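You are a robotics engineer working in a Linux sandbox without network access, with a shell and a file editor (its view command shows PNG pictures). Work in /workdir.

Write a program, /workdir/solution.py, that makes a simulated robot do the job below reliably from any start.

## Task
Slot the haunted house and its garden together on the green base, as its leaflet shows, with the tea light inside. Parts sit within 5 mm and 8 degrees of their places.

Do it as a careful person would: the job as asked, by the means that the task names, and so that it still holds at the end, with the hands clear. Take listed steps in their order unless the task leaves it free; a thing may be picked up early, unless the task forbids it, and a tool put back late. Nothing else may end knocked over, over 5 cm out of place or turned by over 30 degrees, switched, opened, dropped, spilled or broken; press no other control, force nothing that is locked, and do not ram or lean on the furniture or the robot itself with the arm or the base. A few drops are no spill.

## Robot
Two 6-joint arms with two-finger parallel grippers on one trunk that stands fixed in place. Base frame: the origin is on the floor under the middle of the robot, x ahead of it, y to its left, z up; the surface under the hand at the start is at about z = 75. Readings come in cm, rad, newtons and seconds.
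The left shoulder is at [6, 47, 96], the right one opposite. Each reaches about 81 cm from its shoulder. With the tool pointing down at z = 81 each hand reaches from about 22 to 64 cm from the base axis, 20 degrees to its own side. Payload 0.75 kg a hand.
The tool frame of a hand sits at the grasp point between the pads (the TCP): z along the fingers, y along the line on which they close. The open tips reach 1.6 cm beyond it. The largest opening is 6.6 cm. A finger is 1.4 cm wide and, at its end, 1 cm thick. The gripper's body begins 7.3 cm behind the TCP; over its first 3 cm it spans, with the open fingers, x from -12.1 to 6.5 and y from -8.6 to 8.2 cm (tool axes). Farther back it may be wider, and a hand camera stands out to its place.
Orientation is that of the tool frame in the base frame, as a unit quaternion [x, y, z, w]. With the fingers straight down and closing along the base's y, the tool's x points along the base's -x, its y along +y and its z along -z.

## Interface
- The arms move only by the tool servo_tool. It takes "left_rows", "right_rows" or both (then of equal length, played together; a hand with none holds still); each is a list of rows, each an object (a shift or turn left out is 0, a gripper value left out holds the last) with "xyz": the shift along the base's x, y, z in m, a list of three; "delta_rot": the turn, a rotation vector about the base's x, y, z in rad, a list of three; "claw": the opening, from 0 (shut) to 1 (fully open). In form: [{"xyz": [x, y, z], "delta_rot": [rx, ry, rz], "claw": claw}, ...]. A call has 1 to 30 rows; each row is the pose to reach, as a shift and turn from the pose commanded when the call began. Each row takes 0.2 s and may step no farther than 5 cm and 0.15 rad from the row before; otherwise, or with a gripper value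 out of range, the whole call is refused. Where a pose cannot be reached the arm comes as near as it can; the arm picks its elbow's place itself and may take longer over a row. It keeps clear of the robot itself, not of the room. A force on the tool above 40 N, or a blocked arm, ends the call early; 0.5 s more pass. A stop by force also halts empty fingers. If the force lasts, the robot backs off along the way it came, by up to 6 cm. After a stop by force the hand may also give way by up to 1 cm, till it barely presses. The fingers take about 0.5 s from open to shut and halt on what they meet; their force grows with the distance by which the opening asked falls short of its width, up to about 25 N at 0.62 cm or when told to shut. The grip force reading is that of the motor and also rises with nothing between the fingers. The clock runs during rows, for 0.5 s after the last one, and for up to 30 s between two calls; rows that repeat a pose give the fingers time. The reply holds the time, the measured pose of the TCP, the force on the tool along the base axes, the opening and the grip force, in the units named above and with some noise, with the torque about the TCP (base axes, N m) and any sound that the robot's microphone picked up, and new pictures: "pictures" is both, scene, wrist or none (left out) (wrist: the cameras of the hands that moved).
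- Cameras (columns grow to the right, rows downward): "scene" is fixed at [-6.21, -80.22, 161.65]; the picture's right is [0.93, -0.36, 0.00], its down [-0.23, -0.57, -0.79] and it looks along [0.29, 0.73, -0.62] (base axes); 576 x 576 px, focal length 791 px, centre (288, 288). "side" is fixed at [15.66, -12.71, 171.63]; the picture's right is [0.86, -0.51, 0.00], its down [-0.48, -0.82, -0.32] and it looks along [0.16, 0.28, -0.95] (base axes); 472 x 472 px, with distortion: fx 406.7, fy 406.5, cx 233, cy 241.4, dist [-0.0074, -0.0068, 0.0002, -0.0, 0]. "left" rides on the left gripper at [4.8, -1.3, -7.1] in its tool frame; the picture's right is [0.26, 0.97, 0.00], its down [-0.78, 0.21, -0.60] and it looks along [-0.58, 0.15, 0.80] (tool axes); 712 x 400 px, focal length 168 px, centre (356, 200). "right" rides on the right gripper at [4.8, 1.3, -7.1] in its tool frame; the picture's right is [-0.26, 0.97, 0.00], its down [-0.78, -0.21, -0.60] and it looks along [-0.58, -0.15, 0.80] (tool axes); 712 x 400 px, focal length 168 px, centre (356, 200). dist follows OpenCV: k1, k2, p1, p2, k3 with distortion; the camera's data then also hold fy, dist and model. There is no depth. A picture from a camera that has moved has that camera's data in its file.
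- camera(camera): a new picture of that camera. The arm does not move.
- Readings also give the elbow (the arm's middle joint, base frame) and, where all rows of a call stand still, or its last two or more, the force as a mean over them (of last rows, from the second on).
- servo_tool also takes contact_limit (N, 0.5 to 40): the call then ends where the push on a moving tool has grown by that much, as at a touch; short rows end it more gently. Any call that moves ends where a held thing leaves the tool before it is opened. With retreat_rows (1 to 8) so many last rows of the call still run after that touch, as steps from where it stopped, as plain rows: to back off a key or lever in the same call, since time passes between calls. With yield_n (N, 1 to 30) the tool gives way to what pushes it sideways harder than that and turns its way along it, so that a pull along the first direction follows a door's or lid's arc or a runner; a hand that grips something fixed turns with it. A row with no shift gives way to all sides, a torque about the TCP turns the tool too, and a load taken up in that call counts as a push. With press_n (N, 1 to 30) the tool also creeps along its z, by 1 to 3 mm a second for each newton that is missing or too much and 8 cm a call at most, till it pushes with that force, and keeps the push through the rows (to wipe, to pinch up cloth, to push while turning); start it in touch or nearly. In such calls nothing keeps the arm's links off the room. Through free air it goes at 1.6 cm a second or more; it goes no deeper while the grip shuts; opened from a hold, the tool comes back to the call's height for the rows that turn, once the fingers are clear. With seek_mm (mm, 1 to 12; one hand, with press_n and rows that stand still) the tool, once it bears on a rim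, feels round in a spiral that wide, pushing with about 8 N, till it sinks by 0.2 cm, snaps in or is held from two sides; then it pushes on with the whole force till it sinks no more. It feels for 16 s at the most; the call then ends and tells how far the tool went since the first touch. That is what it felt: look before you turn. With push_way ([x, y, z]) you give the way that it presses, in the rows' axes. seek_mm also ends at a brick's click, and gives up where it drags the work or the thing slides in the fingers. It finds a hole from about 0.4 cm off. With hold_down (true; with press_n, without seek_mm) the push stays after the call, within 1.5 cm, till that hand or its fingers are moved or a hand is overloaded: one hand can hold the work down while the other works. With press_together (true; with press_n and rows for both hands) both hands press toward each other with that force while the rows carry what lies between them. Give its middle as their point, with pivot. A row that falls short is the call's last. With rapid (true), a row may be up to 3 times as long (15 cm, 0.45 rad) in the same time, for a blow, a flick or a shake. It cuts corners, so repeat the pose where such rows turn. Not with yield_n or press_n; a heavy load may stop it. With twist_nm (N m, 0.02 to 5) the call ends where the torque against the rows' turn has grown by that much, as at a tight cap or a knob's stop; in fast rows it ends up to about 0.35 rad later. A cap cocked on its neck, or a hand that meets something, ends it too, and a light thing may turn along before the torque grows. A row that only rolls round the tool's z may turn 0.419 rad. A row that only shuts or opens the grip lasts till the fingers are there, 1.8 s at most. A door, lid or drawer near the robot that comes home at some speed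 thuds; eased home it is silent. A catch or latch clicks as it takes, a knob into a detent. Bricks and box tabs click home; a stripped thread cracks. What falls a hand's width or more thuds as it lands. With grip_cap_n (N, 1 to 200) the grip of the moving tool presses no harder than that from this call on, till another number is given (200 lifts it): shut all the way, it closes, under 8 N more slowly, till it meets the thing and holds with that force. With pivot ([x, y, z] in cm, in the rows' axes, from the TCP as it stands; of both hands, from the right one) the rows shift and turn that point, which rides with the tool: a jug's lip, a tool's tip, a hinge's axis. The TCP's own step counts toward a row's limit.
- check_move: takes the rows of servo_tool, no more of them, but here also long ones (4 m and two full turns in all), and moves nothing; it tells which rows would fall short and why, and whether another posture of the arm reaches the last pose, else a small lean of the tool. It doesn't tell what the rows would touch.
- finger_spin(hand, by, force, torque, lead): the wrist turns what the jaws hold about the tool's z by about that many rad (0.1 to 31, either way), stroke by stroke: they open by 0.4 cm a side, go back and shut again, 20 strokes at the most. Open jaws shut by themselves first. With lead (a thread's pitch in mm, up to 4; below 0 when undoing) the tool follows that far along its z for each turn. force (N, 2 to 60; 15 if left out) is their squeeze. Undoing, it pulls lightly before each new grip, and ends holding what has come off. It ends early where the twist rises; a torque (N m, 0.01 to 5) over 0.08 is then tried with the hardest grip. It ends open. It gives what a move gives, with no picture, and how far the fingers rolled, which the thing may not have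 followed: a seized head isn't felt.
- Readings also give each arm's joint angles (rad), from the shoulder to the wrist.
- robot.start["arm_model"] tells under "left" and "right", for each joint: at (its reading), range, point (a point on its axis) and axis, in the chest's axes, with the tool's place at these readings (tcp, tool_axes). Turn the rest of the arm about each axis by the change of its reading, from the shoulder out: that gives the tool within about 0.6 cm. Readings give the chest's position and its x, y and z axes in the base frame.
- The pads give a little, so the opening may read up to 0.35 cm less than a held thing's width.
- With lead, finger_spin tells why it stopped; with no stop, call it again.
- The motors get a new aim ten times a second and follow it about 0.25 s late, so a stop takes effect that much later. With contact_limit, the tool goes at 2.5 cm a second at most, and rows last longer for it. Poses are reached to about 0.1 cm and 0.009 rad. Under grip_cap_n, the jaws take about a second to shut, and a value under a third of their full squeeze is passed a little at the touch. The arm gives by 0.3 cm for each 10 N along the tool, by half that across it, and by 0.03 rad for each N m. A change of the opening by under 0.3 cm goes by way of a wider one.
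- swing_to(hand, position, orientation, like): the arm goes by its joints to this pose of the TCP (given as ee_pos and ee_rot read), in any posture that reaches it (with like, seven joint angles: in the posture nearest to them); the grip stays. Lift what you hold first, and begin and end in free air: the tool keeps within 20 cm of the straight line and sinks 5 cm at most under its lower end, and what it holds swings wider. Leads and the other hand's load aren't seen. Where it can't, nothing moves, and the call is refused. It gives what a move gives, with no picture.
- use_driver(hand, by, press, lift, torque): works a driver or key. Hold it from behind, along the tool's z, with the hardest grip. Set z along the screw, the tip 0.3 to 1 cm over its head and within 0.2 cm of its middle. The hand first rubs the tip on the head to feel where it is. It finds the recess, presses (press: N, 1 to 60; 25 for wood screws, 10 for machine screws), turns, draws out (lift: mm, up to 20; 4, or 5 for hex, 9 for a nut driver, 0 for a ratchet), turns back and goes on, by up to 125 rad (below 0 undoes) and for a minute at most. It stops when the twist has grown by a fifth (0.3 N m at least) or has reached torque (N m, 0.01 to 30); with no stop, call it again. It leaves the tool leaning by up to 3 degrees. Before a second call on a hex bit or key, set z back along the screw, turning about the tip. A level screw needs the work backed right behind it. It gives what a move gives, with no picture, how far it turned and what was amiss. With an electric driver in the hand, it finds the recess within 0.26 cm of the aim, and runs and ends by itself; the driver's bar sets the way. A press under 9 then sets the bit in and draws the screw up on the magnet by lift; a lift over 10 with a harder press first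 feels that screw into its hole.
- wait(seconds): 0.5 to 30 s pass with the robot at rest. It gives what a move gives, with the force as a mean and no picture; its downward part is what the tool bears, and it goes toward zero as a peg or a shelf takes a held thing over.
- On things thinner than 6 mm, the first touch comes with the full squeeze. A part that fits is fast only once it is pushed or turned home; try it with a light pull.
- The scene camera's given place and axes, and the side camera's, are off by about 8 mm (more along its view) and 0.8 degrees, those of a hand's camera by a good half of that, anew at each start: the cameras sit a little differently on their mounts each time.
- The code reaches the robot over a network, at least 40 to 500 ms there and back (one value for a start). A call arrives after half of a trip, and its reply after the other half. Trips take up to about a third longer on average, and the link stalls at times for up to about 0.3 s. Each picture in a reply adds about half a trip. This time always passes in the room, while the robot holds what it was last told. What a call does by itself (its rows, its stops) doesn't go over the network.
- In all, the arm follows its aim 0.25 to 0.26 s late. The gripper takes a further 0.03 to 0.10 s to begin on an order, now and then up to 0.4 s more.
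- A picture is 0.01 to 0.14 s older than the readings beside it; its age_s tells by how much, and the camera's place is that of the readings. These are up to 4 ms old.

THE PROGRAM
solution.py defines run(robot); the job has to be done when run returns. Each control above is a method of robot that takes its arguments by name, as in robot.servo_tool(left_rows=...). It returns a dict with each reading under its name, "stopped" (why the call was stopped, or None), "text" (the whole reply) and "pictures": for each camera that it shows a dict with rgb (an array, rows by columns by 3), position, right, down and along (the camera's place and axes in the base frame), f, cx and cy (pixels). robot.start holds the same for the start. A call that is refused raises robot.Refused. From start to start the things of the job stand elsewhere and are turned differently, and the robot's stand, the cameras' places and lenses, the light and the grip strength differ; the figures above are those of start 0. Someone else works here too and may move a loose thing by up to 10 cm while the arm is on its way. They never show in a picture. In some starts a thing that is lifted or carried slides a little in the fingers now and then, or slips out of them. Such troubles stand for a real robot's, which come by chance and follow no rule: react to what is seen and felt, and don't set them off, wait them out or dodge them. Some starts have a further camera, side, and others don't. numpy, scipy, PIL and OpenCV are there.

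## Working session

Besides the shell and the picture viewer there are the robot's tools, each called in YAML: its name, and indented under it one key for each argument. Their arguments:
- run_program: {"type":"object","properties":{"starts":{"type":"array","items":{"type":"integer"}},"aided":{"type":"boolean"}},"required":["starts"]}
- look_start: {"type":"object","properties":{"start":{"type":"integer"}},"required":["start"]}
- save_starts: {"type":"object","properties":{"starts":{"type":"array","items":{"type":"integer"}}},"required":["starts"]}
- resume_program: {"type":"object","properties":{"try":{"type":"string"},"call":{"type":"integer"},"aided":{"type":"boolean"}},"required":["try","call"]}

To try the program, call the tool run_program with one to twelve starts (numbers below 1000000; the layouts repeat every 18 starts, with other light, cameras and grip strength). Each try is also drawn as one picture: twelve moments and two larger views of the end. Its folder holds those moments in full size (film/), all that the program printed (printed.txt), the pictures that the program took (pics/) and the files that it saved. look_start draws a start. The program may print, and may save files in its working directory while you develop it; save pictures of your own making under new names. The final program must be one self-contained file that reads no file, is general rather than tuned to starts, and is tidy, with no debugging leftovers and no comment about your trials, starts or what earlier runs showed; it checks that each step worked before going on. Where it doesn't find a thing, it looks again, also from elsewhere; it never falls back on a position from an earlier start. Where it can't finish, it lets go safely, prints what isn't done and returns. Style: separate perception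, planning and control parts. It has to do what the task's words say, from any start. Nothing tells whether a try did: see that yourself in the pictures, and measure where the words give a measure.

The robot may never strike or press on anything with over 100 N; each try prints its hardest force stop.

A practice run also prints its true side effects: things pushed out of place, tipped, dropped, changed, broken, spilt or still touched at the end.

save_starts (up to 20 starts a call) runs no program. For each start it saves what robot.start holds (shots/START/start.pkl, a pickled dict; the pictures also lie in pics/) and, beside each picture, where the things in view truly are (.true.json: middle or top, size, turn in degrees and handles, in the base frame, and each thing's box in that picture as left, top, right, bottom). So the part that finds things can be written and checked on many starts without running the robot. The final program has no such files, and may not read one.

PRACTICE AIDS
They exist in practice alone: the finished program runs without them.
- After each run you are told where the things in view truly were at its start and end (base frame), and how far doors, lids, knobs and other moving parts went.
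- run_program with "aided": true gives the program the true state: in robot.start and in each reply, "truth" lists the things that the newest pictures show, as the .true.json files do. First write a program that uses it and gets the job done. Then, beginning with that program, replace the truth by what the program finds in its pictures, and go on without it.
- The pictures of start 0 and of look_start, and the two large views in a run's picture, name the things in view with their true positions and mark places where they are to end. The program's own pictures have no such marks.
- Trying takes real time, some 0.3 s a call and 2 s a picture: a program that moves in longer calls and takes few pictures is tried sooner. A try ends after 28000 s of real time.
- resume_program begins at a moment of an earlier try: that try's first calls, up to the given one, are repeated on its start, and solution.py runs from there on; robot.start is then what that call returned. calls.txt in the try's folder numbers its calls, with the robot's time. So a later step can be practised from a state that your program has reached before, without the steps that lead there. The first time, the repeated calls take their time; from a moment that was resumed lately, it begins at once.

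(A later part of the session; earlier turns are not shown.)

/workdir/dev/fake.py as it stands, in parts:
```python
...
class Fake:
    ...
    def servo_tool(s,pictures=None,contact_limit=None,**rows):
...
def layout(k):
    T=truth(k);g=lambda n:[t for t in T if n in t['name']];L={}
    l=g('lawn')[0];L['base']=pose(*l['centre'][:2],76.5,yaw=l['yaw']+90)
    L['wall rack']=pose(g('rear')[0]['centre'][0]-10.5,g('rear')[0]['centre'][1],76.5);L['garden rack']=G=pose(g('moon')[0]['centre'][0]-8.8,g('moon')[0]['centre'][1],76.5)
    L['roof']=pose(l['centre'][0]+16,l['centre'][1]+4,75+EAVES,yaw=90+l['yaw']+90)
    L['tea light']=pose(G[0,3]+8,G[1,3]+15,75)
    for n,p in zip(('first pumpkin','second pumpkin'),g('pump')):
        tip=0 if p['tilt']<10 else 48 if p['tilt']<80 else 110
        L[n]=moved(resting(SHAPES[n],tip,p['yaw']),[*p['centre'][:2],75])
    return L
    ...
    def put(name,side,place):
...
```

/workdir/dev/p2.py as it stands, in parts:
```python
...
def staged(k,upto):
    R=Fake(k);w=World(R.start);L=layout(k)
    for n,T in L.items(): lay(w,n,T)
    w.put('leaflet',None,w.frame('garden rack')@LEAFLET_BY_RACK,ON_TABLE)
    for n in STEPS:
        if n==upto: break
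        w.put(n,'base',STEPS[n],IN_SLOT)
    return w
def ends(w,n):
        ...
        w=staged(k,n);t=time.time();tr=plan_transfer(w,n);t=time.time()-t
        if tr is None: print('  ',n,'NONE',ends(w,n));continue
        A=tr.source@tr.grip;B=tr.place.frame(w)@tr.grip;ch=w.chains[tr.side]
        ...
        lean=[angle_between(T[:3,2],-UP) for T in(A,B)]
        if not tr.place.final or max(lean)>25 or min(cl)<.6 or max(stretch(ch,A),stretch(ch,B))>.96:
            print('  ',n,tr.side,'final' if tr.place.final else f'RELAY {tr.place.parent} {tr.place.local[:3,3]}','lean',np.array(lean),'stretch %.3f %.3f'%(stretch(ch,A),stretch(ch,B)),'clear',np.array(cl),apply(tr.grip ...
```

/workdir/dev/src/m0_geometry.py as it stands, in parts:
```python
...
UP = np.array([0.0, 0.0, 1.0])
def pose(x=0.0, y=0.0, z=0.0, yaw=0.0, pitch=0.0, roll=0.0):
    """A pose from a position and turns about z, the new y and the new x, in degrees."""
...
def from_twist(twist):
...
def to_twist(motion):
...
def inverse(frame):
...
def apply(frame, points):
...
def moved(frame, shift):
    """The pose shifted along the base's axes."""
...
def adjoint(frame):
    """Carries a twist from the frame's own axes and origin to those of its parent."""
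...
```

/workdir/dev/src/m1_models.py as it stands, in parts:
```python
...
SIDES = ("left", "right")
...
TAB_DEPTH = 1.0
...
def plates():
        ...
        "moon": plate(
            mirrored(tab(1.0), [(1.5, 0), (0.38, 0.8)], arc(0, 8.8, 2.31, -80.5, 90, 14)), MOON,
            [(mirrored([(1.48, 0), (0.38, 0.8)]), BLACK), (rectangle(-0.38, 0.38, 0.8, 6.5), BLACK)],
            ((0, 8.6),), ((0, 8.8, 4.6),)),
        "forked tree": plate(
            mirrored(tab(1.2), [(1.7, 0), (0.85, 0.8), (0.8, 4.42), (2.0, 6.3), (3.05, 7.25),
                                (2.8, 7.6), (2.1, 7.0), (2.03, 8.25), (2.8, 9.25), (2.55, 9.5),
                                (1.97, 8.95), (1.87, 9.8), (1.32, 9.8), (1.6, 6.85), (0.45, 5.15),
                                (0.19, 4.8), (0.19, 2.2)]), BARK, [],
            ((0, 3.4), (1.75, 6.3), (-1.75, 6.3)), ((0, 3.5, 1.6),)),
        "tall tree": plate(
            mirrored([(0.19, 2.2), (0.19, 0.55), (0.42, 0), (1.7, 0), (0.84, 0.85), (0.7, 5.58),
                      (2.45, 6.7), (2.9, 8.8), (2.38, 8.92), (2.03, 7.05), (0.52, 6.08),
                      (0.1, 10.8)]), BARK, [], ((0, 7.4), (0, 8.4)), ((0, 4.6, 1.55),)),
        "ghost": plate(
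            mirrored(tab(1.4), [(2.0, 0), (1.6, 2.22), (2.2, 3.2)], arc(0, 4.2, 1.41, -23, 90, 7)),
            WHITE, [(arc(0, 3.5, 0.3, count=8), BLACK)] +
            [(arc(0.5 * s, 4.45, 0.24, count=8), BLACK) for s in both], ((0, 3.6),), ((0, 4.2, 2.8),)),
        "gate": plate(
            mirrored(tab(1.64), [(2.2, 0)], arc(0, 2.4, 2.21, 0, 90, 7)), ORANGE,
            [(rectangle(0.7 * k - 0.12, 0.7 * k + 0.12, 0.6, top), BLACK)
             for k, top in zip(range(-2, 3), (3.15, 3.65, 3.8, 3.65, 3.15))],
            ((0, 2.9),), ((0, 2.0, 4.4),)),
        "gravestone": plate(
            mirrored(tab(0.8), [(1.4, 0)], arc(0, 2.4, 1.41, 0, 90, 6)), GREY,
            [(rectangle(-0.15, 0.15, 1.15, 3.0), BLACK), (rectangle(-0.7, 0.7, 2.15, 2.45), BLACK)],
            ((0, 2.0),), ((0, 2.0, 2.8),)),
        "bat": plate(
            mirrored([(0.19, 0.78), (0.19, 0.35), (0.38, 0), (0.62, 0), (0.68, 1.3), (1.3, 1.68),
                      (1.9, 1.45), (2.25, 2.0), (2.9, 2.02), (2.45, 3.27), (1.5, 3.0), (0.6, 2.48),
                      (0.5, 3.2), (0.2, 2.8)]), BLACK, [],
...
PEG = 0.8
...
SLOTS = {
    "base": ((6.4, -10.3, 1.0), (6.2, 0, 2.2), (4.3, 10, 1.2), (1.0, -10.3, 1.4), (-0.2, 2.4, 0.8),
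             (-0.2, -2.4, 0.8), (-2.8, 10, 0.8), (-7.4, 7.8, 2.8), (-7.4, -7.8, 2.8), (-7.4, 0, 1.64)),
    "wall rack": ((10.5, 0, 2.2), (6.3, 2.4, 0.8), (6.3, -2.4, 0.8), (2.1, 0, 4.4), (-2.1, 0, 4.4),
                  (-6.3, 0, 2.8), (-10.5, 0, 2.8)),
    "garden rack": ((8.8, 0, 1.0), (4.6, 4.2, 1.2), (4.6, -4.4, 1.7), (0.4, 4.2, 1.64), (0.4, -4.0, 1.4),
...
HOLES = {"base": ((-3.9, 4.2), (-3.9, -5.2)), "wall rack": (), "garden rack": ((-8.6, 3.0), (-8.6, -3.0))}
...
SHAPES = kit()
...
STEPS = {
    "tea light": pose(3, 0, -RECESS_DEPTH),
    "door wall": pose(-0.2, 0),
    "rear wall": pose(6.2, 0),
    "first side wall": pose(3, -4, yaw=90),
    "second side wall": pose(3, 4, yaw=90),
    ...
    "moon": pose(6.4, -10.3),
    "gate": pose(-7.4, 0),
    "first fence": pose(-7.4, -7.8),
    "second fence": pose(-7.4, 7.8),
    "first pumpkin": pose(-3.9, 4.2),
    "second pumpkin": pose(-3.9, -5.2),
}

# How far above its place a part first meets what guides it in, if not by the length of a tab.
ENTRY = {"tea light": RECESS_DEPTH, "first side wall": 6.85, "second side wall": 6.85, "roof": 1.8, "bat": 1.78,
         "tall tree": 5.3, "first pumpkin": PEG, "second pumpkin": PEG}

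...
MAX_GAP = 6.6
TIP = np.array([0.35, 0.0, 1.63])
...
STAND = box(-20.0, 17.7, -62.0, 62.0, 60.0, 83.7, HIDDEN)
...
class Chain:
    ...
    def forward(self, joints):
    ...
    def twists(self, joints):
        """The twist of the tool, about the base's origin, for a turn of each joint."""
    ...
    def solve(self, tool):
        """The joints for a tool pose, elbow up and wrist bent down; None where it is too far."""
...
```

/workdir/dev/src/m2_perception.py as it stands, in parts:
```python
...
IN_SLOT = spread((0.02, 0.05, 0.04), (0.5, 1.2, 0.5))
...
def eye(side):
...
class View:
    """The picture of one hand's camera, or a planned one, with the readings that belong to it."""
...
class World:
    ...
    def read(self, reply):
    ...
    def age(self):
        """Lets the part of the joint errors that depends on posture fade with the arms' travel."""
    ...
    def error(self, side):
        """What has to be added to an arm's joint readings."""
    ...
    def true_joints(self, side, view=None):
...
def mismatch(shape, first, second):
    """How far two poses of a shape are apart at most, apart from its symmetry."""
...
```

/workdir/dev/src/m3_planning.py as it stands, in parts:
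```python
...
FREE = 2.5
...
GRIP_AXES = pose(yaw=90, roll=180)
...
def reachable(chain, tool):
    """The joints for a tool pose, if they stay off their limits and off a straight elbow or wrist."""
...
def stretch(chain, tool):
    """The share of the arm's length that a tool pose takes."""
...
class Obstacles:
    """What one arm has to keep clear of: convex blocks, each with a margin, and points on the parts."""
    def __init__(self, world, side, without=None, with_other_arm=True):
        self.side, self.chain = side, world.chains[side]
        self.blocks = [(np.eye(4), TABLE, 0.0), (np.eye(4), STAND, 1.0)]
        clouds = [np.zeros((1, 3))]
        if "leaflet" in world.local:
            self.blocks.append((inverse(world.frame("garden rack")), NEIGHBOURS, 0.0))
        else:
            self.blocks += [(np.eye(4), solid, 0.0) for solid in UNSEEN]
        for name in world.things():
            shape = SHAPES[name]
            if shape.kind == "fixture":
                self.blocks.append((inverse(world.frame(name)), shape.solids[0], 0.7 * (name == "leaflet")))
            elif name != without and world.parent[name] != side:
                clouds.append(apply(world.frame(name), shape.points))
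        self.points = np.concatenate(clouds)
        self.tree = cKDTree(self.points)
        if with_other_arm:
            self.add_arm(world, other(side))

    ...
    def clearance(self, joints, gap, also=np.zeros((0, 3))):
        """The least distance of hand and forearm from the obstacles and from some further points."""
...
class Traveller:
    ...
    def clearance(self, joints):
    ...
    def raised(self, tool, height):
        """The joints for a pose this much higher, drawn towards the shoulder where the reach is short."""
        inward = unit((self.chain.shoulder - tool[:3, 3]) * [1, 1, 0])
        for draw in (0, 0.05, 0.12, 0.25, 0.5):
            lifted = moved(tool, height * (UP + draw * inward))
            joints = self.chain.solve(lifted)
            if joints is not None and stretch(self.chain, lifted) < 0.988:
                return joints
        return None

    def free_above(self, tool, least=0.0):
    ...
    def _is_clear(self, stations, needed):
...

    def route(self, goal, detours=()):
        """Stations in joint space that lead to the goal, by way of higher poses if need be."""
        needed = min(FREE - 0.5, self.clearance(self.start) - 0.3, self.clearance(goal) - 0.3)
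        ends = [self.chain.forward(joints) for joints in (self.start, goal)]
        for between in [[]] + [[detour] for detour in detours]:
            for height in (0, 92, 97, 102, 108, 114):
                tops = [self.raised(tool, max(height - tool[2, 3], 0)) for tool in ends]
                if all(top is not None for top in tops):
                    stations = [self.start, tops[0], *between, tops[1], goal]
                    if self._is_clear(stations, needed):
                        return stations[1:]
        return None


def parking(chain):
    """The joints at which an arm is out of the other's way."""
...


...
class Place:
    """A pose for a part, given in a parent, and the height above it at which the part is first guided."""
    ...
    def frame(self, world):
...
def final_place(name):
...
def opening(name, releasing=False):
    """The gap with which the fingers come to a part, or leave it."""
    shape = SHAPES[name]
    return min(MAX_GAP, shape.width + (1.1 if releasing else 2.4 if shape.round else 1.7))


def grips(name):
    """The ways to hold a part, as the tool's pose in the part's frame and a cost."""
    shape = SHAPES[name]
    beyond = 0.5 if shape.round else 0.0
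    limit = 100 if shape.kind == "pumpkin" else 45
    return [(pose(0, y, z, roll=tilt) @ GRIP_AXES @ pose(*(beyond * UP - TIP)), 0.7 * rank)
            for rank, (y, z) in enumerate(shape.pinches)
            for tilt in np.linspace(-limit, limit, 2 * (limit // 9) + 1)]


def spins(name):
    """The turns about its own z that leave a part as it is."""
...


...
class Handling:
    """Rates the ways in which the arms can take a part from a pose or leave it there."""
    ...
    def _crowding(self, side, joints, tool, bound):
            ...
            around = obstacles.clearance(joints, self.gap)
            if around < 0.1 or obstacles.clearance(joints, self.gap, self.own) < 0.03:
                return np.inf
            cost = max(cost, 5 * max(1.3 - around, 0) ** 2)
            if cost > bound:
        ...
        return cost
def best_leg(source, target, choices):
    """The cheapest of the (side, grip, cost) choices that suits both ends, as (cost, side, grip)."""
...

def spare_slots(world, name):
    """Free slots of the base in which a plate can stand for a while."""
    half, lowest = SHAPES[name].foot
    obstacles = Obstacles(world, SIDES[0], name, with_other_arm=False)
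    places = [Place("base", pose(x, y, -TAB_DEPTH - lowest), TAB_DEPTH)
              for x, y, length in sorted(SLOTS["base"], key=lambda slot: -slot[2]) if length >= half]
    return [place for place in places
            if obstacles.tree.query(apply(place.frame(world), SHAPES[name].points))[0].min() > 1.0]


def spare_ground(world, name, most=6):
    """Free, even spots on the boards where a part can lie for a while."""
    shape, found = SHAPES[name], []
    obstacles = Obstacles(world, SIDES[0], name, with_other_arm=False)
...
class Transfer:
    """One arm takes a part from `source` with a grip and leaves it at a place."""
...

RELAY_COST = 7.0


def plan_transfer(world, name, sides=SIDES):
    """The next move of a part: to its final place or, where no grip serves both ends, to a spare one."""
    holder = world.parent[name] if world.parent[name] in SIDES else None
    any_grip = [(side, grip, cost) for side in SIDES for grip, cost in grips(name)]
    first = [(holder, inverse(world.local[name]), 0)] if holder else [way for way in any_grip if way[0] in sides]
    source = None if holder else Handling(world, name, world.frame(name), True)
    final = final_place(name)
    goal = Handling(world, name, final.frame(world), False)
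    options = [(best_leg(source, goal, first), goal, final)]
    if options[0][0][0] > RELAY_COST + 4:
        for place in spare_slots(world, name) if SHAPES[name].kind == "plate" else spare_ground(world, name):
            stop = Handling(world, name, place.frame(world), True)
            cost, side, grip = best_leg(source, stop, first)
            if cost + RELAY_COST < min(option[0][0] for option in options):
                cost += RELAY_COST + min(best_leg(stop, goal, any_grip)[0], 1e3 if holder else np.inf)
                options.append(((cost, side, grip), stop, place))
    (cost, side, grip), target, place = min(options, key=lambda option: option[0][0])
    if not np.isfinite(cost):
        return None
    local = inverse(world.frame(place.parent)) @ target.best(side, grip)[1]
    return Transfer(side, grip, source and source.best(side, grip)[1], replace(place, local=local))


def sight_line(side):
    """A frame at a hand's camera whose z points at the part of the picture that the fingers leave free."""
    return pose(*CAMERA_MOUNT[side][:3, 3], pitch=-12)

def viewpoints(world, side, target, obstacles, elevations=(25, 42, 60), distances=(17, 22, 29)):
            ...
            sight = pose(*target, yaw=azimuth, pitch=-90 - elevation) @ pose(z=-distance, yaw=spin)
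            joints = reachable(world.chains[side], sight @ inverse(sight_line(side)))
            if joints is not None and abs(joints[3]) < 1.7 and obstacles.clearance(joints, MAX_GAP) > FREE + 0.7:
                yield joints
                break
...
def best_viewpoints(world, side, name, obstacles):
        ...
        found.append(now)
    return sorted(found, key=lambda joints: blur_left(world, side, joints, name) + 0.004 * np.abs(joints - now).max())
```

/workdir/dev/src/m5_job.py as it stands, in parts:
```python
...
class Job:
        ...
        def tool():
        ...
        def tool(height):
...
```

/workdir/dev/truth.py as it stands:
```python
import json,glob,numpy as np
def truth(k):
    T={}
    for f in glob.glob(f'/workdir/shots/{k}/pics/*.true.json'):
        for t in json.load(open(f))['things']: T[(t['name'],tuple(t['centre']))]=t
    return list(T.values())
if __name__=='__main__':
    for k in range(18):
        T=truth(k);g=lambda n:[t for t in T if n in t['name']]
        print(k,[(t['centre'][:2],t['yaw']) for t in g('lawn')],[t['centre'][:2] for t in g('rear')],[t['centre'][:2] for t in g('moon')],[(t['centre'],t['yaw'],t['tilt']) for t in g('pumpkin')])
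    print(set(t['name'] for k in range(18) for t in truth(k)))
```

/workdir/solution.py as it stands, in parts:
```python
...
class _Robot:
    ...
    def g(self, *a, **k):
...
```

```bash
cd /workdir; cp -r dev/src dev/bak/src1; stat -c '%y %n' runs/010_start6/pics/* | sed -n '1p;$p'; ls runs/010_start6/pics/*.png | wc -l; du -sh runs/010_start6; df -h . | tail -1
cat > dev/src/m4_control.py <<'EOF'


# ==================================================================================================
# Control
# ==================================================================================================

DEAD_BAND = np.array([5.0, 11.0, 6.5, 3.0, 2.7, 6.0]) / 1000
SCATTER = np.array([2.2, 2.5, 3.0, 2.2, 2.6, 3.2]) / 1000
ENCODER_STEP = 0.00153
ROW_SHIFT, ROW_TURN, ROWS_PER_CALL = 3.5, 0.125, 21


class Arms:
    """Moves the arms through joint angles, and takes up the play of each joint as it reverses.

    `aim` holds the readings at which an arm would rest if nothing touched it, and `play` how far each
    joint's command stands off that.
    """

    def __init__(self, robot, world):
        self.robot, self.world, self.reply = robot, world, robot.start
        self.aim = dict(world.joints)
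        self.play = {side: np.zeros(6) for side in SIDES}

    def _call(self, **arguments):
        self.reply = self.robot.servo_tool(**arguments)
        self.world.read(self.reply)
        return self.reply

    def pictures(self, sides):
        """Views of the hands' cameras, with the arms at rest."""
        reply = self._call(pictures="wrist", **{side + "_rows": [{"xyz": [0, 0, 0]}] for side in sides})
        self.world.age()
        return [View(self.world, side, reply["pictures"][side]) for side in sides]

    def grip(self, side, gap):
        self._call(**{side + "_rows": [{"xyz": [0, 0, 0], "claw": gap / MAX_GAP}] * 2})

    def _send(self, side, commands, gap=None, **options):
        """Plays commanded joints, from the present ones on. Returns whether nothing stopped the arm."""
        chain, tools = self.world.chains[side], []
        for last, command in zip(commands, commands[1:]):
            step = to_twist(inverse(chain.forward(last)) @ chain.forward(command))
            count = int(max(np.linalg.norm(step[:3]) / 4.2, np.linalg.norm(step[3:]) / 0.14)) + 1
            tools += [chain.forward(joints) for joints in np.linspace(last, command, count + 1)[1:]]
        origin = chain.forward(commands[0])
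        for first in range(0, len(tools), ROWS_PER_CALL):
            batch = tools[first:first + ROWS_PER_CALL]
            rows = [{"xyz": list((tool - origin)[:3, 3] / 100),
                     "delta_rot": list(to_twist(tool @ inverse(origin))[3:])} for tool in batch]
            if gap is not None:
                rows[0]["claw"] = gap / MAX_GAP
            if self._call(**{side + "_rows": rows}, **options)["stopped"]:
                return False
            origin = batch[-1]
        return True

    def follow(self, side, path, gap=None, pressing=False, **options):
        """Takes an arm through true joints, one for each row. Returns whether nothing stopped it.

        When pressing, the arm is taken to stand off its aim by contact rather than by friction.
        """
        before, play = self.world.joints[side], self.play[side]
        aim = self.aim[side] if pressing else before
        commands = [aim + play]
        for joints in path - self.world.error(side):
            moving = np.abs(joints - aim) > 0.45 * ENCODER_STEP
            play = np.where(moving, np.sign(joints - aim) * DEAD_BAND, play)
            aim = np.where(moving, joints, aim)
            commands.append(aim + play)
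        done = self._send(side, commands, gap, **options)
        after = self.world.joints[side]
        if not pressing:
            stuck = np.abs(after - before) < 1.5 * ENCODER_STEP
            play = np.where(stuck, np.clip(commands[-1] - after, -DEAD_BAND, DEAD_BAND), play)
        self.aim[side] = aim if pressing and done else after
        self.play[side] = play if done else np.zeros(6)
        return done

    def relax(self, side):
        """Takes the push off an arm, so that nothing springs when the fingers open."""
        self._send(side, [self.aim[side] + self.play[side], self.world.joints[side]])
        self.aim[side], self.play[side] = self.world.joints[side], np.zeros(6)

    def travel(self, side, stations, gap=None):
        """Goes through stations in joint space at an even pace, and ends gently."""
        chain, last, path = self.world.chains[side], self.world.true_joints(side), []
        for station in stations:
            tools = [chain.forward(joints) for joints in np.linspace(last, station, 25)]
            steps = np.array([to_twist(inverse(first) @ second) for first, second in zip(tools, tools[1:])])
            rows = 24 * (np.linalg.norm(steps.reshape(-1, 2, 3), axis=2) / [ROW_SHIFT, ROW_TURN]).max()
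            if rows > 0.02:
                path += list(np.linspace(last, station, int(rows) + 2)[1:])
            last = station
        path = path or [last]
        if len(path) > 2:
            path.insert(-1, 0.3 * path[-2] + 0.7 * path[-1])
        return self.follow(side, path, gap) and np.linalg.norm(self.miss(side, chain.forward(last))[:3]) < 3

    def line(self, side, tool, pace=1.0, pressing=False, **options):
        """Moves the tool straight to a pose, by `pace` cm a row."""
        chain = self.world.chains[side]
        start = chain.forward(self.aim[side] + self.world.error(side)) if pressing else self.world.frame(side)
        step = to_twist(inverse(start) @ tool)
        count = int(max(np.linalg.norm(step[:3]) / pace, np.linalg.norm(step[3:]) / 0.06)) + 1
        path = [chain.solve(start @ from_twist(step * share)) for share in np.linspace(0, 1, count + 1)[1:]]
        return all(joints is not None for joints in path) and self.follow(side, path, None, pressing, **options)

    def miss(self, side, tool, about=np.eye(4)):
        """The twist that is left to a tool pose, in a frame that rides with the tool."""
        return to_twist(inverse(self.world.frame(side) @ about) @ tool @ about)

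    def _correction(self, side, miss, about, tolerance):
        """The turns that best remove a miss, given that each joint that moves adds some scatter."""
        world = self.world
        effect = adjoint(inverse(world.frame(side) @ about)) @ world.chains[side].twists(world.true_joints(side))
        effect, miss, options = effect / tolerance[:, None], miss / tolerance, []
        for chosen in itertools.product((0, 1), repeat=6):
            used = effect * chosen
            turns = np.linalg.solve(used.T @ used + np.eye(6) / 0.15 ** 2, used.T @ miss)
            scatter = SCATTER * np.where(turns * self.play[side] < 0, 1.4, 1)
            options.append((((used @ turns - miss) ** 2).sum() + ((used * scatter) ** 2).sum(), turns))
        return min(options, key=lambda option: option[0])[1]

    def settle(self, side, tool, about, tolerance, tries=4):
        """Corrects by the joint readings. Returns the miss that is left, in units of the tolerance."""
        for attempt in range(tries + 1):
            miss = self.miss(side, tool, about)
            left = np.abs(miss / tolerance).max()
            if left < 1 or attempt == tries:
                return left
            if np.linalg.norm(miss[:3]) > 0.8 or np.linalg.norm(miss[3:]) > 0.1:
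                self.line(side, tool, 0.7)
            else:
                turns = self._correction(side, miss, about, tolerance)
                if not turns.any():
                    return left
                self.follow(side, [self.world.true_joints(side) + turns])
EOF
python3 - <<'EOF'
p='/workdir/dev/src/m3_planning.py';s=open(p).read()
def rep(a,b,cnt=1):
    global s
    assert a in s,a
    s=s.replace(a,b)
rep("(np.eye(4), STAND, 1.0)]","(np.eye(4), STAND, 0.0)]")
rep('''        for draw in (0, 0.05, 0.12, 0.25, 0.5):
            lifted = moved(tool, height * (UP + draw * inward))
            joints = self.chain.solve(lifted)
            if joints is not None and stretch(self.chain, lifted) < 0.988:
                return joints
        return None
''','''        for draw in (0, 0.05, 0.12, 0.25, 0.5, 1.0):
            lifted = moved(tool, height * (UP + draw * inward))
            if stretch(self.chain, lifted) < 0.986:
                return self.chain.solve(lifted)
        return None
''')
a=s.index("    def route(self");b=s.index("def parking(")
s=s[:a]+'''    def route(self, goal):
        """Stations in joint space that lead to the goal, by way of higher poses or a detour if need be."""
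        needed = min(FREE - 0.5, self.clearance(self.start) - 0.3, self.clearance(goal) - 0.3)
        draws = np.random.default_rng(0).standard_normal((16, 6)) * [0.3, 0.2, 0.3, 0.3, 0.3, 0.3]
        high = [0.5, 0, 0, 0.5, 0.5, 0.5] * (self.start + goal) + [0, -0.3, 1.7, 0, 0, 0]
        detours = [[parking(self.chain)], *([high + draw] for draw in draws if high[4] + draw[4] > 0.3)]
        for between, height in itertools.product([[], *detours], (0, 92, 97, 102, 108, 114)):
            tops = [self.raised(tool, height - tool[2, 3]) if height > (tool := self.chain.forward(end))[2, 3]
                    else end for end in (self.start, goal)]
            if all(top is not None for top in tops):
                stations = [self.start, tops[0], *between, tops[1], goal]
                if self._is_clear(stations, needed):
                    return stations[1:]
        return None


'''+s[b:]
rep("shape.width + (1.1 if releasing else 2.4 if shape.round else 1.7))","shape.width + ((2.4, 1.1) if shape.round else (1.6, 0.8))[releasing])")
a=s.index("def grips(");b=s.index("def spins(")
s=s[:a]+'''def grips(name):
    """The ways to hold a part, as the tool's pose in the part's frame and a cost."""
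    shape = SHAPES[name]
    reach = pose(*((0.5 if shape.round else 0.0) * UP - TIP))
    limit, askew = (99, (0, -25, 25)) if shape.kind == "pumpkin" else (45, (0,))
    return [(pose(0, y, z, roll=tilt) @ GRIP_AXES @ pose(yaw=twist) @ reach, 0.7 * rank + abs(twist) / 5)
            for rank, (y, z) in enumerate(shape.pinches) for twist in askew
            for tilt in range(-limit, limit + 1, 18 if twist else 9)]


'''+s[b:]
rep("if around < 0.1 or obstacles","if around < -0.1 or obstacles")
rep("cost = max(cost, 5 * max(1.3 - around, 0) ** 2)","cost = max(cost, 5 * max(1.3 - around, 0) ** 2 + 30 * max(0.35 - around, 0))")
a=s.index("def spare_slots(");b=s.index("def spare_ground(")
s=s[:a]+'''def spare_slots(world, name):
    """Free slots or holes of the base in which a part can stand for a while."""
    shape = SHAPES[name]
    half, lowest = shape.foot
    places = {"plate": [Place("base", pose(x, y, -TAB_DEPTH - lowest), TAB_DEPTH)
                        for x, y, length in sorted(SLOTS["base"], key=lambda slot: -slot[2]) if length >= half],
              "pumpkin": [Place("base", pose(x, y), PEG) for x, y in HOLES["base"]]}.get(shape.kind, [])
    obstacles = Obstacles(world, SIDES[0], name, with_other_arm=False)
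    return [place for place in places
            if obstacles.tree.query(apply(place.frame(world), shape.points))[0].min() > 0.8]


'''+s[b:]
rep("def spare_ground(world, name, most=6):","def spare_ground(world, name, most=5):")
a=s.index("RELAY_COST = ");b=s.index("def sight_line(")
s=s[:a]+'''RELAY_COST = 7.0
STRANDED = 100.0


def plan_transfer(world, name):
    """The next move of a part: to its final place or, where no grip serves both ends, to a spare one."""
    holder = world.parent[name] if world.parent[name] in SIDES else None
    any_grip = [(side, grip, cost) for side in SIDES for grip, cost in grips(name)]
    first = [(holder, inverse(world.local[name]), 0)] if holder else any_grip
    source = None if holder else Handling(world, name, world.frame(name), True)
    final = final_place(name)
    goal = Handling(world, name, final.frame(world), False)
    best = (*best_leg(source, goal, first), goal, final)
    for spares, surcharge in ((spare_slots, RELAY_COST), (spare_ground, RELAY_COST + 4)):
        if best[0] > surcharge + 4 and (spares is spare_slots or SHAPES[name].kind != "plate"):
            for place in spares(world, name):
                stop = Handling(world, name, place.frame(world), True)
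                cost, side, grip = best_leg(source, stop, first)
                if cost + surcharge < best[0] and (holder or mismatch(SHAPES[name], stop.frame, source.frame) > 1):
                    cost += surcharge + min(best_leg(stop, goal, any_grip)[0], STRANDED)
                    best = min(best, (cost, side, grip, stop, place), key=lambda option: option[0])
    cost, side, grip, target, place = best
    if not np.isfinite(cost):
        return None
    local = inverse(world.frame(place.parent)) @ target.best(side, grip)[1]
    return Transfer(side, grip, source and source.best(side, grip)[1], replace(place, local=local))


'''+s[b:]
rep('''            joints = reachable(world.chains[side], sight @ inverse(sight_line(side)))
            if joints is not None and abs(joints[3]) < 1.7 and obstacles.clearance(joints, MAX_GAP) > FREE + 0.7:
''','''            tool = sight @ inverse(sight_line(side))
            joints = reachable(world.chains[side], tool)
            if (joints is not None and abs(joints[3]) < 1.4 and stretch(world.chains[side], tool) < 0.96 and
                    obstacles.clearance(joints, MAX_GAP) > FREE + 0.7):
''')
rep("0.004 * np.abs(joints - now).max())","0.008 * np.abs(joints - now).max())")
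open(p,'w').write(s)
p='/workdir/dev/src/m1_models.py';s=open(p).read()
rep("((0, 7.4), (0, 8.4)), ((0, 4.6, 1.55),)),","\n            ((0, 7.4), (0, 9.0), (2.2, 6.8), (-2.2, 6.8)), ((0, 4.6, 1.55),)),")
rep("BARK, [], \n","BARK, [],\n")
a=s.index('    "gate": pose(-7.4, 0),');b=s.index("}\n\n# How far above")
s=s[:a]+'''    "first pumpkin": pose(-3.9, 4.2),
    "second pumpkin": pose(-3.9, -5.2),
    "gate": pose(-7.4, 0),
    "first fence": pose(-7.4, -7.8),
    "second fence": pose(-7.4, 7.8),
'''+s[b:]
rep('((0, 2.9),), ((0, 2.0, 4.4),)),','((0, 2.9), (0, 3.3)), ((0, 2.0, 4.4),)),')
open(p,'w').write(s)
p='/workdir/dev/fake.py';s=open(p).read()
rep("for n,p in zip(('first pumpkin','second pumpkin'),g('pump')):","for n,p in zip(('first pumpkin','second pumpkin'),sorted(g('pump'),key=lambda p:np.hypot(p['centre'][0]-6,p['centre'][1]-47))):")
open(p,'w').write(s)
p='/workdir/dev/p2.py';s=open(p).read()
rep("if not tr.place.final or max(lean)>25 or min(cl)<.6 or max(stretch(ch,A),stretch(ch,B))>.96:","if (not tr.place.final or max(lean)>37 or min(cl)<.45 or max(stretch(ch,A),stretch(ch,B))>.972):")
rep("    for n in STEPS:\n        w=staged(k,n);t=time.time()","    for n in list(STEPS)[6:]:\n      w=staged(k,n)\n      for leg in range(4):\n        t=time.time()")
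rep("ends(w,n));continue","ends(w,n));break")
s=s.rstrip()+"\n        if tr.place.final: break\n        w.put(n,tr.place.parent,tr.place.local,IN_SLOT)\n"
rep("if (not tr","if (leg or not tr")
rep("print('  ',n,tr.side,","print('  ',leg,n,tr.side,")
open(p,'w').write(s)
EOF
(python3 dev/p2.py 0 1 2 3 4 5 6 7 8 > dev/o1.txt 2>&1 &  python3 dev/p2.py 9 10 11 12 13 14 15 16 17 > dev/o2.txt 2>&1; wait); cat dev/o1.txt dev/o2.txt | cut -c1-150
```

```text
1970-01-01 00:00:00.000000000 +0000 runs/010_start6/pics/000_left.json
1970-01-01 00:00:00.000000000 +0000 runs/010_start6/pics/312_right.png
106
110M	runs/010_start6
/dev/vda        252G  2.0G   80G   3% /
layout 0
   0 tall tree right RELAY base [-7.4 -7.8 -1. ] lean [0. 0.] stretch 0.804 0.867 clear [1.1  1.84] [0.  0.  7.4] 1.4s
   1 tall tree left final lean [9. 9.] stretch 0.760 0.658 clear [1.37 0.98] [0.  2.2 6.8] 0.6s
layout 1
   0 bat right final lean [36. 36.] stretch 0.706 0.968 clear [0.41 0.61] [0.   1.25 1.6 ] 3.9s
   0 forked tree right RELAY base [-7.4 -7.8  0. ] lean [9. 9.] stretch 0.968 0.895 clear [0.89 3.7 ] [0.   1.75 6.3 ] 1.4s
   1 forked tree left final lean [9. 9.] stretch 0.821 0.809 clear [1.86 1.77] [0.  0.  3.4] 0.2s
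   0 tall tree right RELAY base [-7.4 -7.8 -1. ] lean [9. 9.] stretch 0.911 0.921 clear [1.39 2.47] [0.  0.  7.4] 1.4s
   1 tall tree left final lean [9. 9.] stretch 0.800 0.762 clear [1.37 0.98] [0.  2.2 6.8] 0.6s
   0 gravestone right RELAY base [-7.4 -7.8  0. ] lean [9. 9.] stretch 0.868 0.913 clear [1.62 1.92] [0. 0. 2.] 1.1s
   1 gravestone left final lean [18. 18.] stretch 0.946 0.673 clear [1.85 0.72] [0. 0. 2.] 0.4s
   0 first pumpkin right RELAY base [ -4.73 -10.97   0.66] lean [3. 3.] stretch 0.580 0.913 clear [0.87 0.87] [ 0.   -0.35  0.75] 21.2s
   1 first pumpkin left final lean [21. 27.] stretch 0.843 0.670 clear [0.76 0.44] [0.   0.23 0.65] 2.3s
layout 2
   0 bat right final lean [36. 36.] stretch 0.629 0.966 clear [0.41 0.61] [0.   1.25 1.6 ] 4.4s
   0 forked tree right RELAY base [-7.4 -7.8  0. ] lean [0. 0.] stretch 0.937 0.908 clear [0.99 2.74] [0.   1.75 6.3 ] 1.6s
   1 forked tree left final lean [9. 9.] stretch 0.806 0.691 clear [1.86 1.77] [0.  0.  3.4] 0.3s
   0 tall tree right RELAY base [-7.4 -7.8 -1. ] lean [0. 0.] stretch 0.870 0.932 clear [1.1  1.84] [0.  0.  7.4] 1.7s
   1 tall tree left final lean [9. 9.] stretch 0.779 0.673 clear [1.37 0.98] [0.  2.2 6.8] 0.6s
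   0 first pumpkin left final lean [27. 27.] stretch 0.955 0.628 clear [1.23 0.44] [ 0.   -0.23  0.65] 1.3s
layout 3
   0 bat right final lean [36. 36.] stretch 0.598 0.975 clear [0.41 0.61] [0.   1.25 1.6 ] 6.0s
   0 tall tree left final lean [45. 45.] stretch 0.952 0.418 clear [0.68 1.44] [0.  2.2 6.8] 0.2s
   0 first pumpkin right RELAY base [-3.9 -5.2  0. ] lean [18. 18.] stretch 0.577 0.948 clear [1.27 0.47] [ 0.   -0.15  0.62] 27.3s
   1 first pumpkin left final lean [18. 18.] stretch 0.687 0.522 clear [0.48 0.42] [ 0.   -0.15  0.62] 4.8s
   0 second pumpkin right final lean [22.77 27.  ] stretch 0.779 0.887 clear [0.24 0.43] [ 0.   -0.23  0.65] 17.1s
layout 4
   0 bat right final lean [45. 45.] stretch 0.649 0.957 clear [0.35 0.65] [0.   1.25 1.6 ] 6.5s
   0 tall tree right RELAY base [-7.4 -7.8 -1. ] lean [9. 9.] stretch 0.884 0.927 clear [1.39 2.47] [0.  0.  7.4] 1.8s
   1 tall tree left final lean [9. 9.] stretch 0.729 0.640 clear [1.37 0.98] [0.  2.2 6.8] 0.7s
   0 first pumpkin right final lean [45. 45.] stretch 0.912 0.937 clear [0.84 0.4 ] [ 0.   -0.35  0.75] 14.4s
   0 second pumpkin right final lean [27. 27.] stretch 0.926 0.879 clear [1.24 0.43] [ 0.   -0.23  0.65] 0.8s
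layout 5
   0 bat right final lean [45. 45.] stretch 0.693 0.972 clear [0.35 0.65] [0.   1.25 1.6 ] 4.3s
   0 forked tree right RELAY base [-7.4 -7.8  0. ] lean [9. 9.] stretch 0.968 0.915 clear [0.89 3.7 ] [0.   1.75 6.3 ] 1.4s
   1 forked tree left final lean [9. 9.] stretch 0.819 0.771 clear [1.86 1.77] [0.  0.  3.4] 0.3s
   0 tall tree right RELAY base [-7.4 -7.8 -1. ] lean [9. 9.] stretch 0.911 0.940 clear [1.39 2.47] [0.  0.  7.4] 1.3s
   1 tall tree left final lean [9. 9.] stretch 0.796 0.733 clear [1.37 0.98] [0.  2.2 6.8] 0.6s
   0 gravestone right RELAY base [-7.4 -7.8  0. ] lean [9. 9.] stretch 0.868 0.932 clear [1.62 1.92] [0. 0. 2.] 1.1s
   1 gravestone left final lean [18. 18.] stretch 0.954 0.634 clear [1.85 0.72] [0. 0. 2.] 0.4s
   first pumpkin NONE [ inf  inf 4.35  inf]
   0 second pumpkin right final lean [22.77 27.  ] stretch 0.955 0.892 clear [0.24 0.43] [ 0.   -0.23  0.65] 4.4s
layout 6
   0 bat right final lean [36. 36.] stretch 0.532 0.940 clear [0.41 0.61] [0.   1.25 1.6 ] 5.9s
   0 tall tree left final lean [27. 27.] stretch 0.978 0.434 clear [0.68 1.5 ] [0.  2.2 6.8] 0.6s
   0 first pumpkin right RELAY garden rack [ 6.7  -2.24  0.66] lean [35.54 35.54] stretch 0.746 0.793 clear [0.54 0.58] [ 0.   -0.49  1.02] 32.0s
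   1 first pumpkin left final lean [39.  9.] stretch 0.937 0.488 clear [0.7  0.43] [0.   0.08 0.61] 1.4s
   0 second pumpkin right final lean [9. 9.] stretch 0.695 0.967 clear [1.29 0.28] [0.   0.08 0.61] 1.8s
   0 gate right final lean [27. 27.] stretch 0.724 0.927 clear [3.08 0.42] [0.  0.  3.3] 1.0s
   0 first fence left final lean [9. 9.] stretch 0.377 0.738 clear [1.12 0.29] [0.  0.  1.2] 0.4s
   0 second fence left final lean [9. 9.] stretch 0.320 0.504 clear [0.39 0.29] [0.  0.  1.2] 0.6s
layout 7
   0 bat right final lean [36. 36.] stretch 0.629 0.965 clear [0.41 0.61] [0.   1.25 1.6 ] 4.4s
   0 forked tree right RELAY base [-7.4 -7.8  0. ] lean [0. 0.] stretch 0.937 0.909 clear [0.99 2.74] [0.   1.75 6.3 ] 1.4s
   1 forked tree left final lean [9. 9.] stretch 0.796 0.680 clear [1.86 1.77] [0.  0.  3.4] 0.2s
   0 tall tree right RELAY base [-7.4 -7.8 -1. ] lean [0. 0.] stretch 0.870 0.933 clear [1.1  1.84] [0.  0.  7.4] 1.7s
   1 tall tree left final lean [9. 9.] stretch 0.769 0.661 clear [1.37 0.98] [0.  2.2 6.8] 0.6s
   0 first pumpkin right RELAY garden rack [-8.04  4.5   0.66] lean [38. 24.] stretch 0.492 0.722 clear [0.69 0.74] [0.   0.48 0.95] 15.1s
   1 first pumpkin right final lean [12. 36.] stretch 0.860 0.951 clear [0.81 0.41] [ 0.   -0.29  0.7 ] 0.6s
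layout 8
   0 tall tree right RELAY base [-7.4 -7.8 -1. ] lean [0. 0.] stretch 0.804 0.893 clear [1.1  1.84] [0.  0.  7.4] 1.6s
   1 tall tree left final lean [9. 9.] stretch 0.718 0.621 clear [1.37 0.98] [0.  2.2 6.8] 0.7s
   0 first pumpkin left final lean [27. 27.] stretch 0.954 0.602 clear [1.23 0.44] [ 0.   -0.23  0.65] 2.0s
   0 second pumpkin right final lean [21. 27.] stretch 0.945 0.896 clear [0.76 0.43] [ 0.   -0.23  0.65] 1.2s
layout 9
   0 bat right final lean [36. 36.] stretch 0.629 0.955 clear [0.41 0.61] [0.   1.25 1.6 ] 5.1s
   0 forked tree right RELAY base [-7.4 -7.8  0. ] lean [0. 0.] stretch 0.937 0.943 clear [0.99 2.74] [0.   1.75 6.3 ] 1.5s
   1 forked tree left final lean [9. 9.] stretch 0.748 0.712 clear [1.86 1.77] [0.  0.  3.4] 0.3s
   0 tall tree right RELAY base [-7.4 -7.8 -1. ] lean [9. 9.] stretch 0.840 0.917 clear [1.39 2.47] [0.  0.  7.4] 1.7s
   1 tall tree left final lean [9. 9.] stretch 0.726 0.670 clear [1.37 0.98] [0.  2.2 6.8] 0.7s
layout 10
   0 tall tree right RELAY base [-7.4 -7.8 -1. ] lean [0. 0.] stretch 0.804 0.921 clear [1.1  1.84] [0.  0.  7.4] 1.9s
   1 tall tree left final lean [9. 9.] stretch 0.697 0.616 clear [1.37 0.98] [0.  2.2 6.8] 0.7s
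   0 first pumpkin left final lean [36. 36.] stretch 0.931 0.622 clear [0.62 0.42] [ 0.   -0.29  0.7 ] 1.9s
   0 second pumpkin right RELAY garden rack [7.7  5.24 0.66] lean [6. 6.] stretch 0.527 0.950 clear [0.47 0.85] [0.   0.4  0.81] 30.8s
   1 second pumpkin right final lean [30. 18.] stretch 0.810 0.890 clear [0.72 0.47] [ 0.   -0.15  0.62] 1.6s
layout 11
   0 tall tree right RELAY base [-7.4 -7.8 -1. ] lean [0. 0.] stretch 0.804 0.907 clear [1.1  1.84] [0.  0.  7.4] 1.9s
   1 tall tree left final lean [9. 9.] stretch 0.725 0.633 clear [1.37 0.98] [0.  2.2 6.8] 0.6s
   first pumpkin NONE [3.49  inf 4.48  inf]
layout 12
   0 bat right final lean [45. 45.] stretch 0.649 0.961 clear [0.35 0.65] [0.   1.25 1.6 ] 5.2s
   0 tall tree right RELAY base [-7.4 -7.8 -1. ] lean [9. 9.] stretch 0.884 0.946 clear [1.39 2.47] [0.  0.  7.4] 1.6s
   1 tall tree left final lean [9. 9.] stretch 0.700 0.627 clear [1.37 0.98] [0.  2.2 6.8] 0.6s
   0 first pumpkin left final lean [9. 9.] stretch 0.932 0.588 clear [1.33 0.43] [0.   0.08 0.61] 2.6s
layout 13
   0 bat right final lean [45. 45.] stretch 0.577 0.964 clear [0.35 0.65] [0.   1.25 1.6 ] 5.9s
   0 tall tree left final lean [45. 45.] stretch 0.952 0.373 clear [0.68 1.44] [0.  2.2 6.8] 0.2s
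   0 first pumpkin left final lean [9. 9.] stretch 0.916 0.488 clear [1.32 0.43] [0.   0.08 0.61] 2.6s
   0 second pumpkin right final lean [27. 27.] stretch 0.740 0.948 clear [1.23 0.23] [ 0.   -0.23  0.65] 4.7s
layout 14
   0 bat right final lean [45. 45.] stretch 0.693 0.948 clear [0.35 0.65] [0.   1.25 1.6 ] 5.1s
   0 forked tree right RELAY base [-7.4 -7.8  0. ] lean [9. 9.] stretch 0.968 0.897 clear [0.89 3.7 ] [0.   1.75 6.3 ] 1.4s
   1 forked tree left final lean [9. 9.] stretch 0.811 0.760 clear [1.86 1.77] [0.  0.  3.4] 0.2s
   0 tall tree right RELAY base [-7.4 -7.8 -1. ] lean [9. 9.] stretch 0.911 0.922 clear [1.39 2.47] [0.  0.  7.4] 1.5s
   1 tall tree left final lean [9. 9.] stretch 0.787 0.723 clear [1.37 0.98] [0.  2.2 6.8] 0.6s
   0 gravestone right RELAY base [-7.4 -7.8  0. ] lean [9. 9.] stretch 0.868 0.914 clear [1.62 1.92] [0. 0. 2.] 1.1s
   1 gravestone left final lean [18. 18.] stretch 0.947 0.623 clear [1.85 0.72] [0. 0. 2.] 0.4s
   0 first pumpkin left final lean [36. 36.] stretch 0.940 0.651 clear [1.21 0.42] [ 0.   -0.29  0.7 ] 1.3s
layout 15
   0 tall tree right RELAY base [-7.4 -7.8 -1. ] lean [0. 0.] stretch 0.804 0.933 clear [1.1  1.84] [0.  0.  7.4] 1.7s
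   1 tall tree left final lean [9. 9.] stretch 0.681 0.581 clear [1.37 0.98] [0.  2.2 6.8] 0.6s
   0 first pumpkin right RELAY base [-3.9 -5.2  0. ] lean [9. 9.] stretch 0.710 0.943 clear [1.33 0.53] [0.   0.08 0.61] 25.3s
   1 first pumpkin left final lean [18. 18.] stretch 0.717 0.529 clear [0.48 0.48] [ 0.   -0.15  0.62] 4.5s
layout 16
   0 bat right final lean [45. 45.] stretch 0.693 0.953 clear [0.35 0.65] [0.   1.25 1.6 ] 4.9s
   0 forked tree right RELAY base [-7.4 -7.8  0. ] lean [9. 9.] stretch 0.968 0.885 clear [0.89 3.7 ] [0.   1.75 6.3 ] 1.7s
   1 forked tree left final lean [9. 9.] stretch 0.872 0.807 clear [1.86 1.77] [0.  0.  3.4] 0.2s
   0 tall tree right RELAY base [-7.4 -7.8 -1. ] lean [9. 9.] stretch 0.911 0.908 clear [1.39 2.47] [0.  0.  7.4] 1.5s
   1 tall tree left final lean [9. 9.] stretch 0.848 0.774 clear [1.37 0.98] [0.  2.2 6.8] 0.6s
   0 gravestone right RELAY base [-7.4 -7.8  0. ] lean [0. 0.] stretch 0.906 0.947 clear [1.62 1.8 ] [0. 0. 2.] 1.2s
   1 gravestone left final lean [9. 9.] stretch 0.870 0.709 clear [1.17 0.38] [0. 0. 2.] 0.4s
layout 17
   0 bat right final lean [36. 36.] stretch 0.629 0.959 clear [0.41 0.61] [0.   1.25 1.6 ] 4.5s
   0 forked tree right RELAY base [-7.4 -7.8  0. ] lean [0. 0.] stretch 0.937 0.923 clear [0.99 2.74] [0.   1.75 6.3 ] 1.6s
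   1 forked tree left final lean [9. 9.] stretch 0.787 0.716 clear [1.86 1.77] [0.  0.  3.4] 0.3s
   0 tall tree right RELAY base [-7.4 -7.8 -1. ] lean [9. 9.] stretch 0.840 0.899 clear [1.39 2.47] [0.  0.  7.4] 1.9s
   1 tall tree left final lean [9. 9.] stretch 0.762 0.684 clear [1.37 0.98] [0.  2.2 6.8] 0.6s
```

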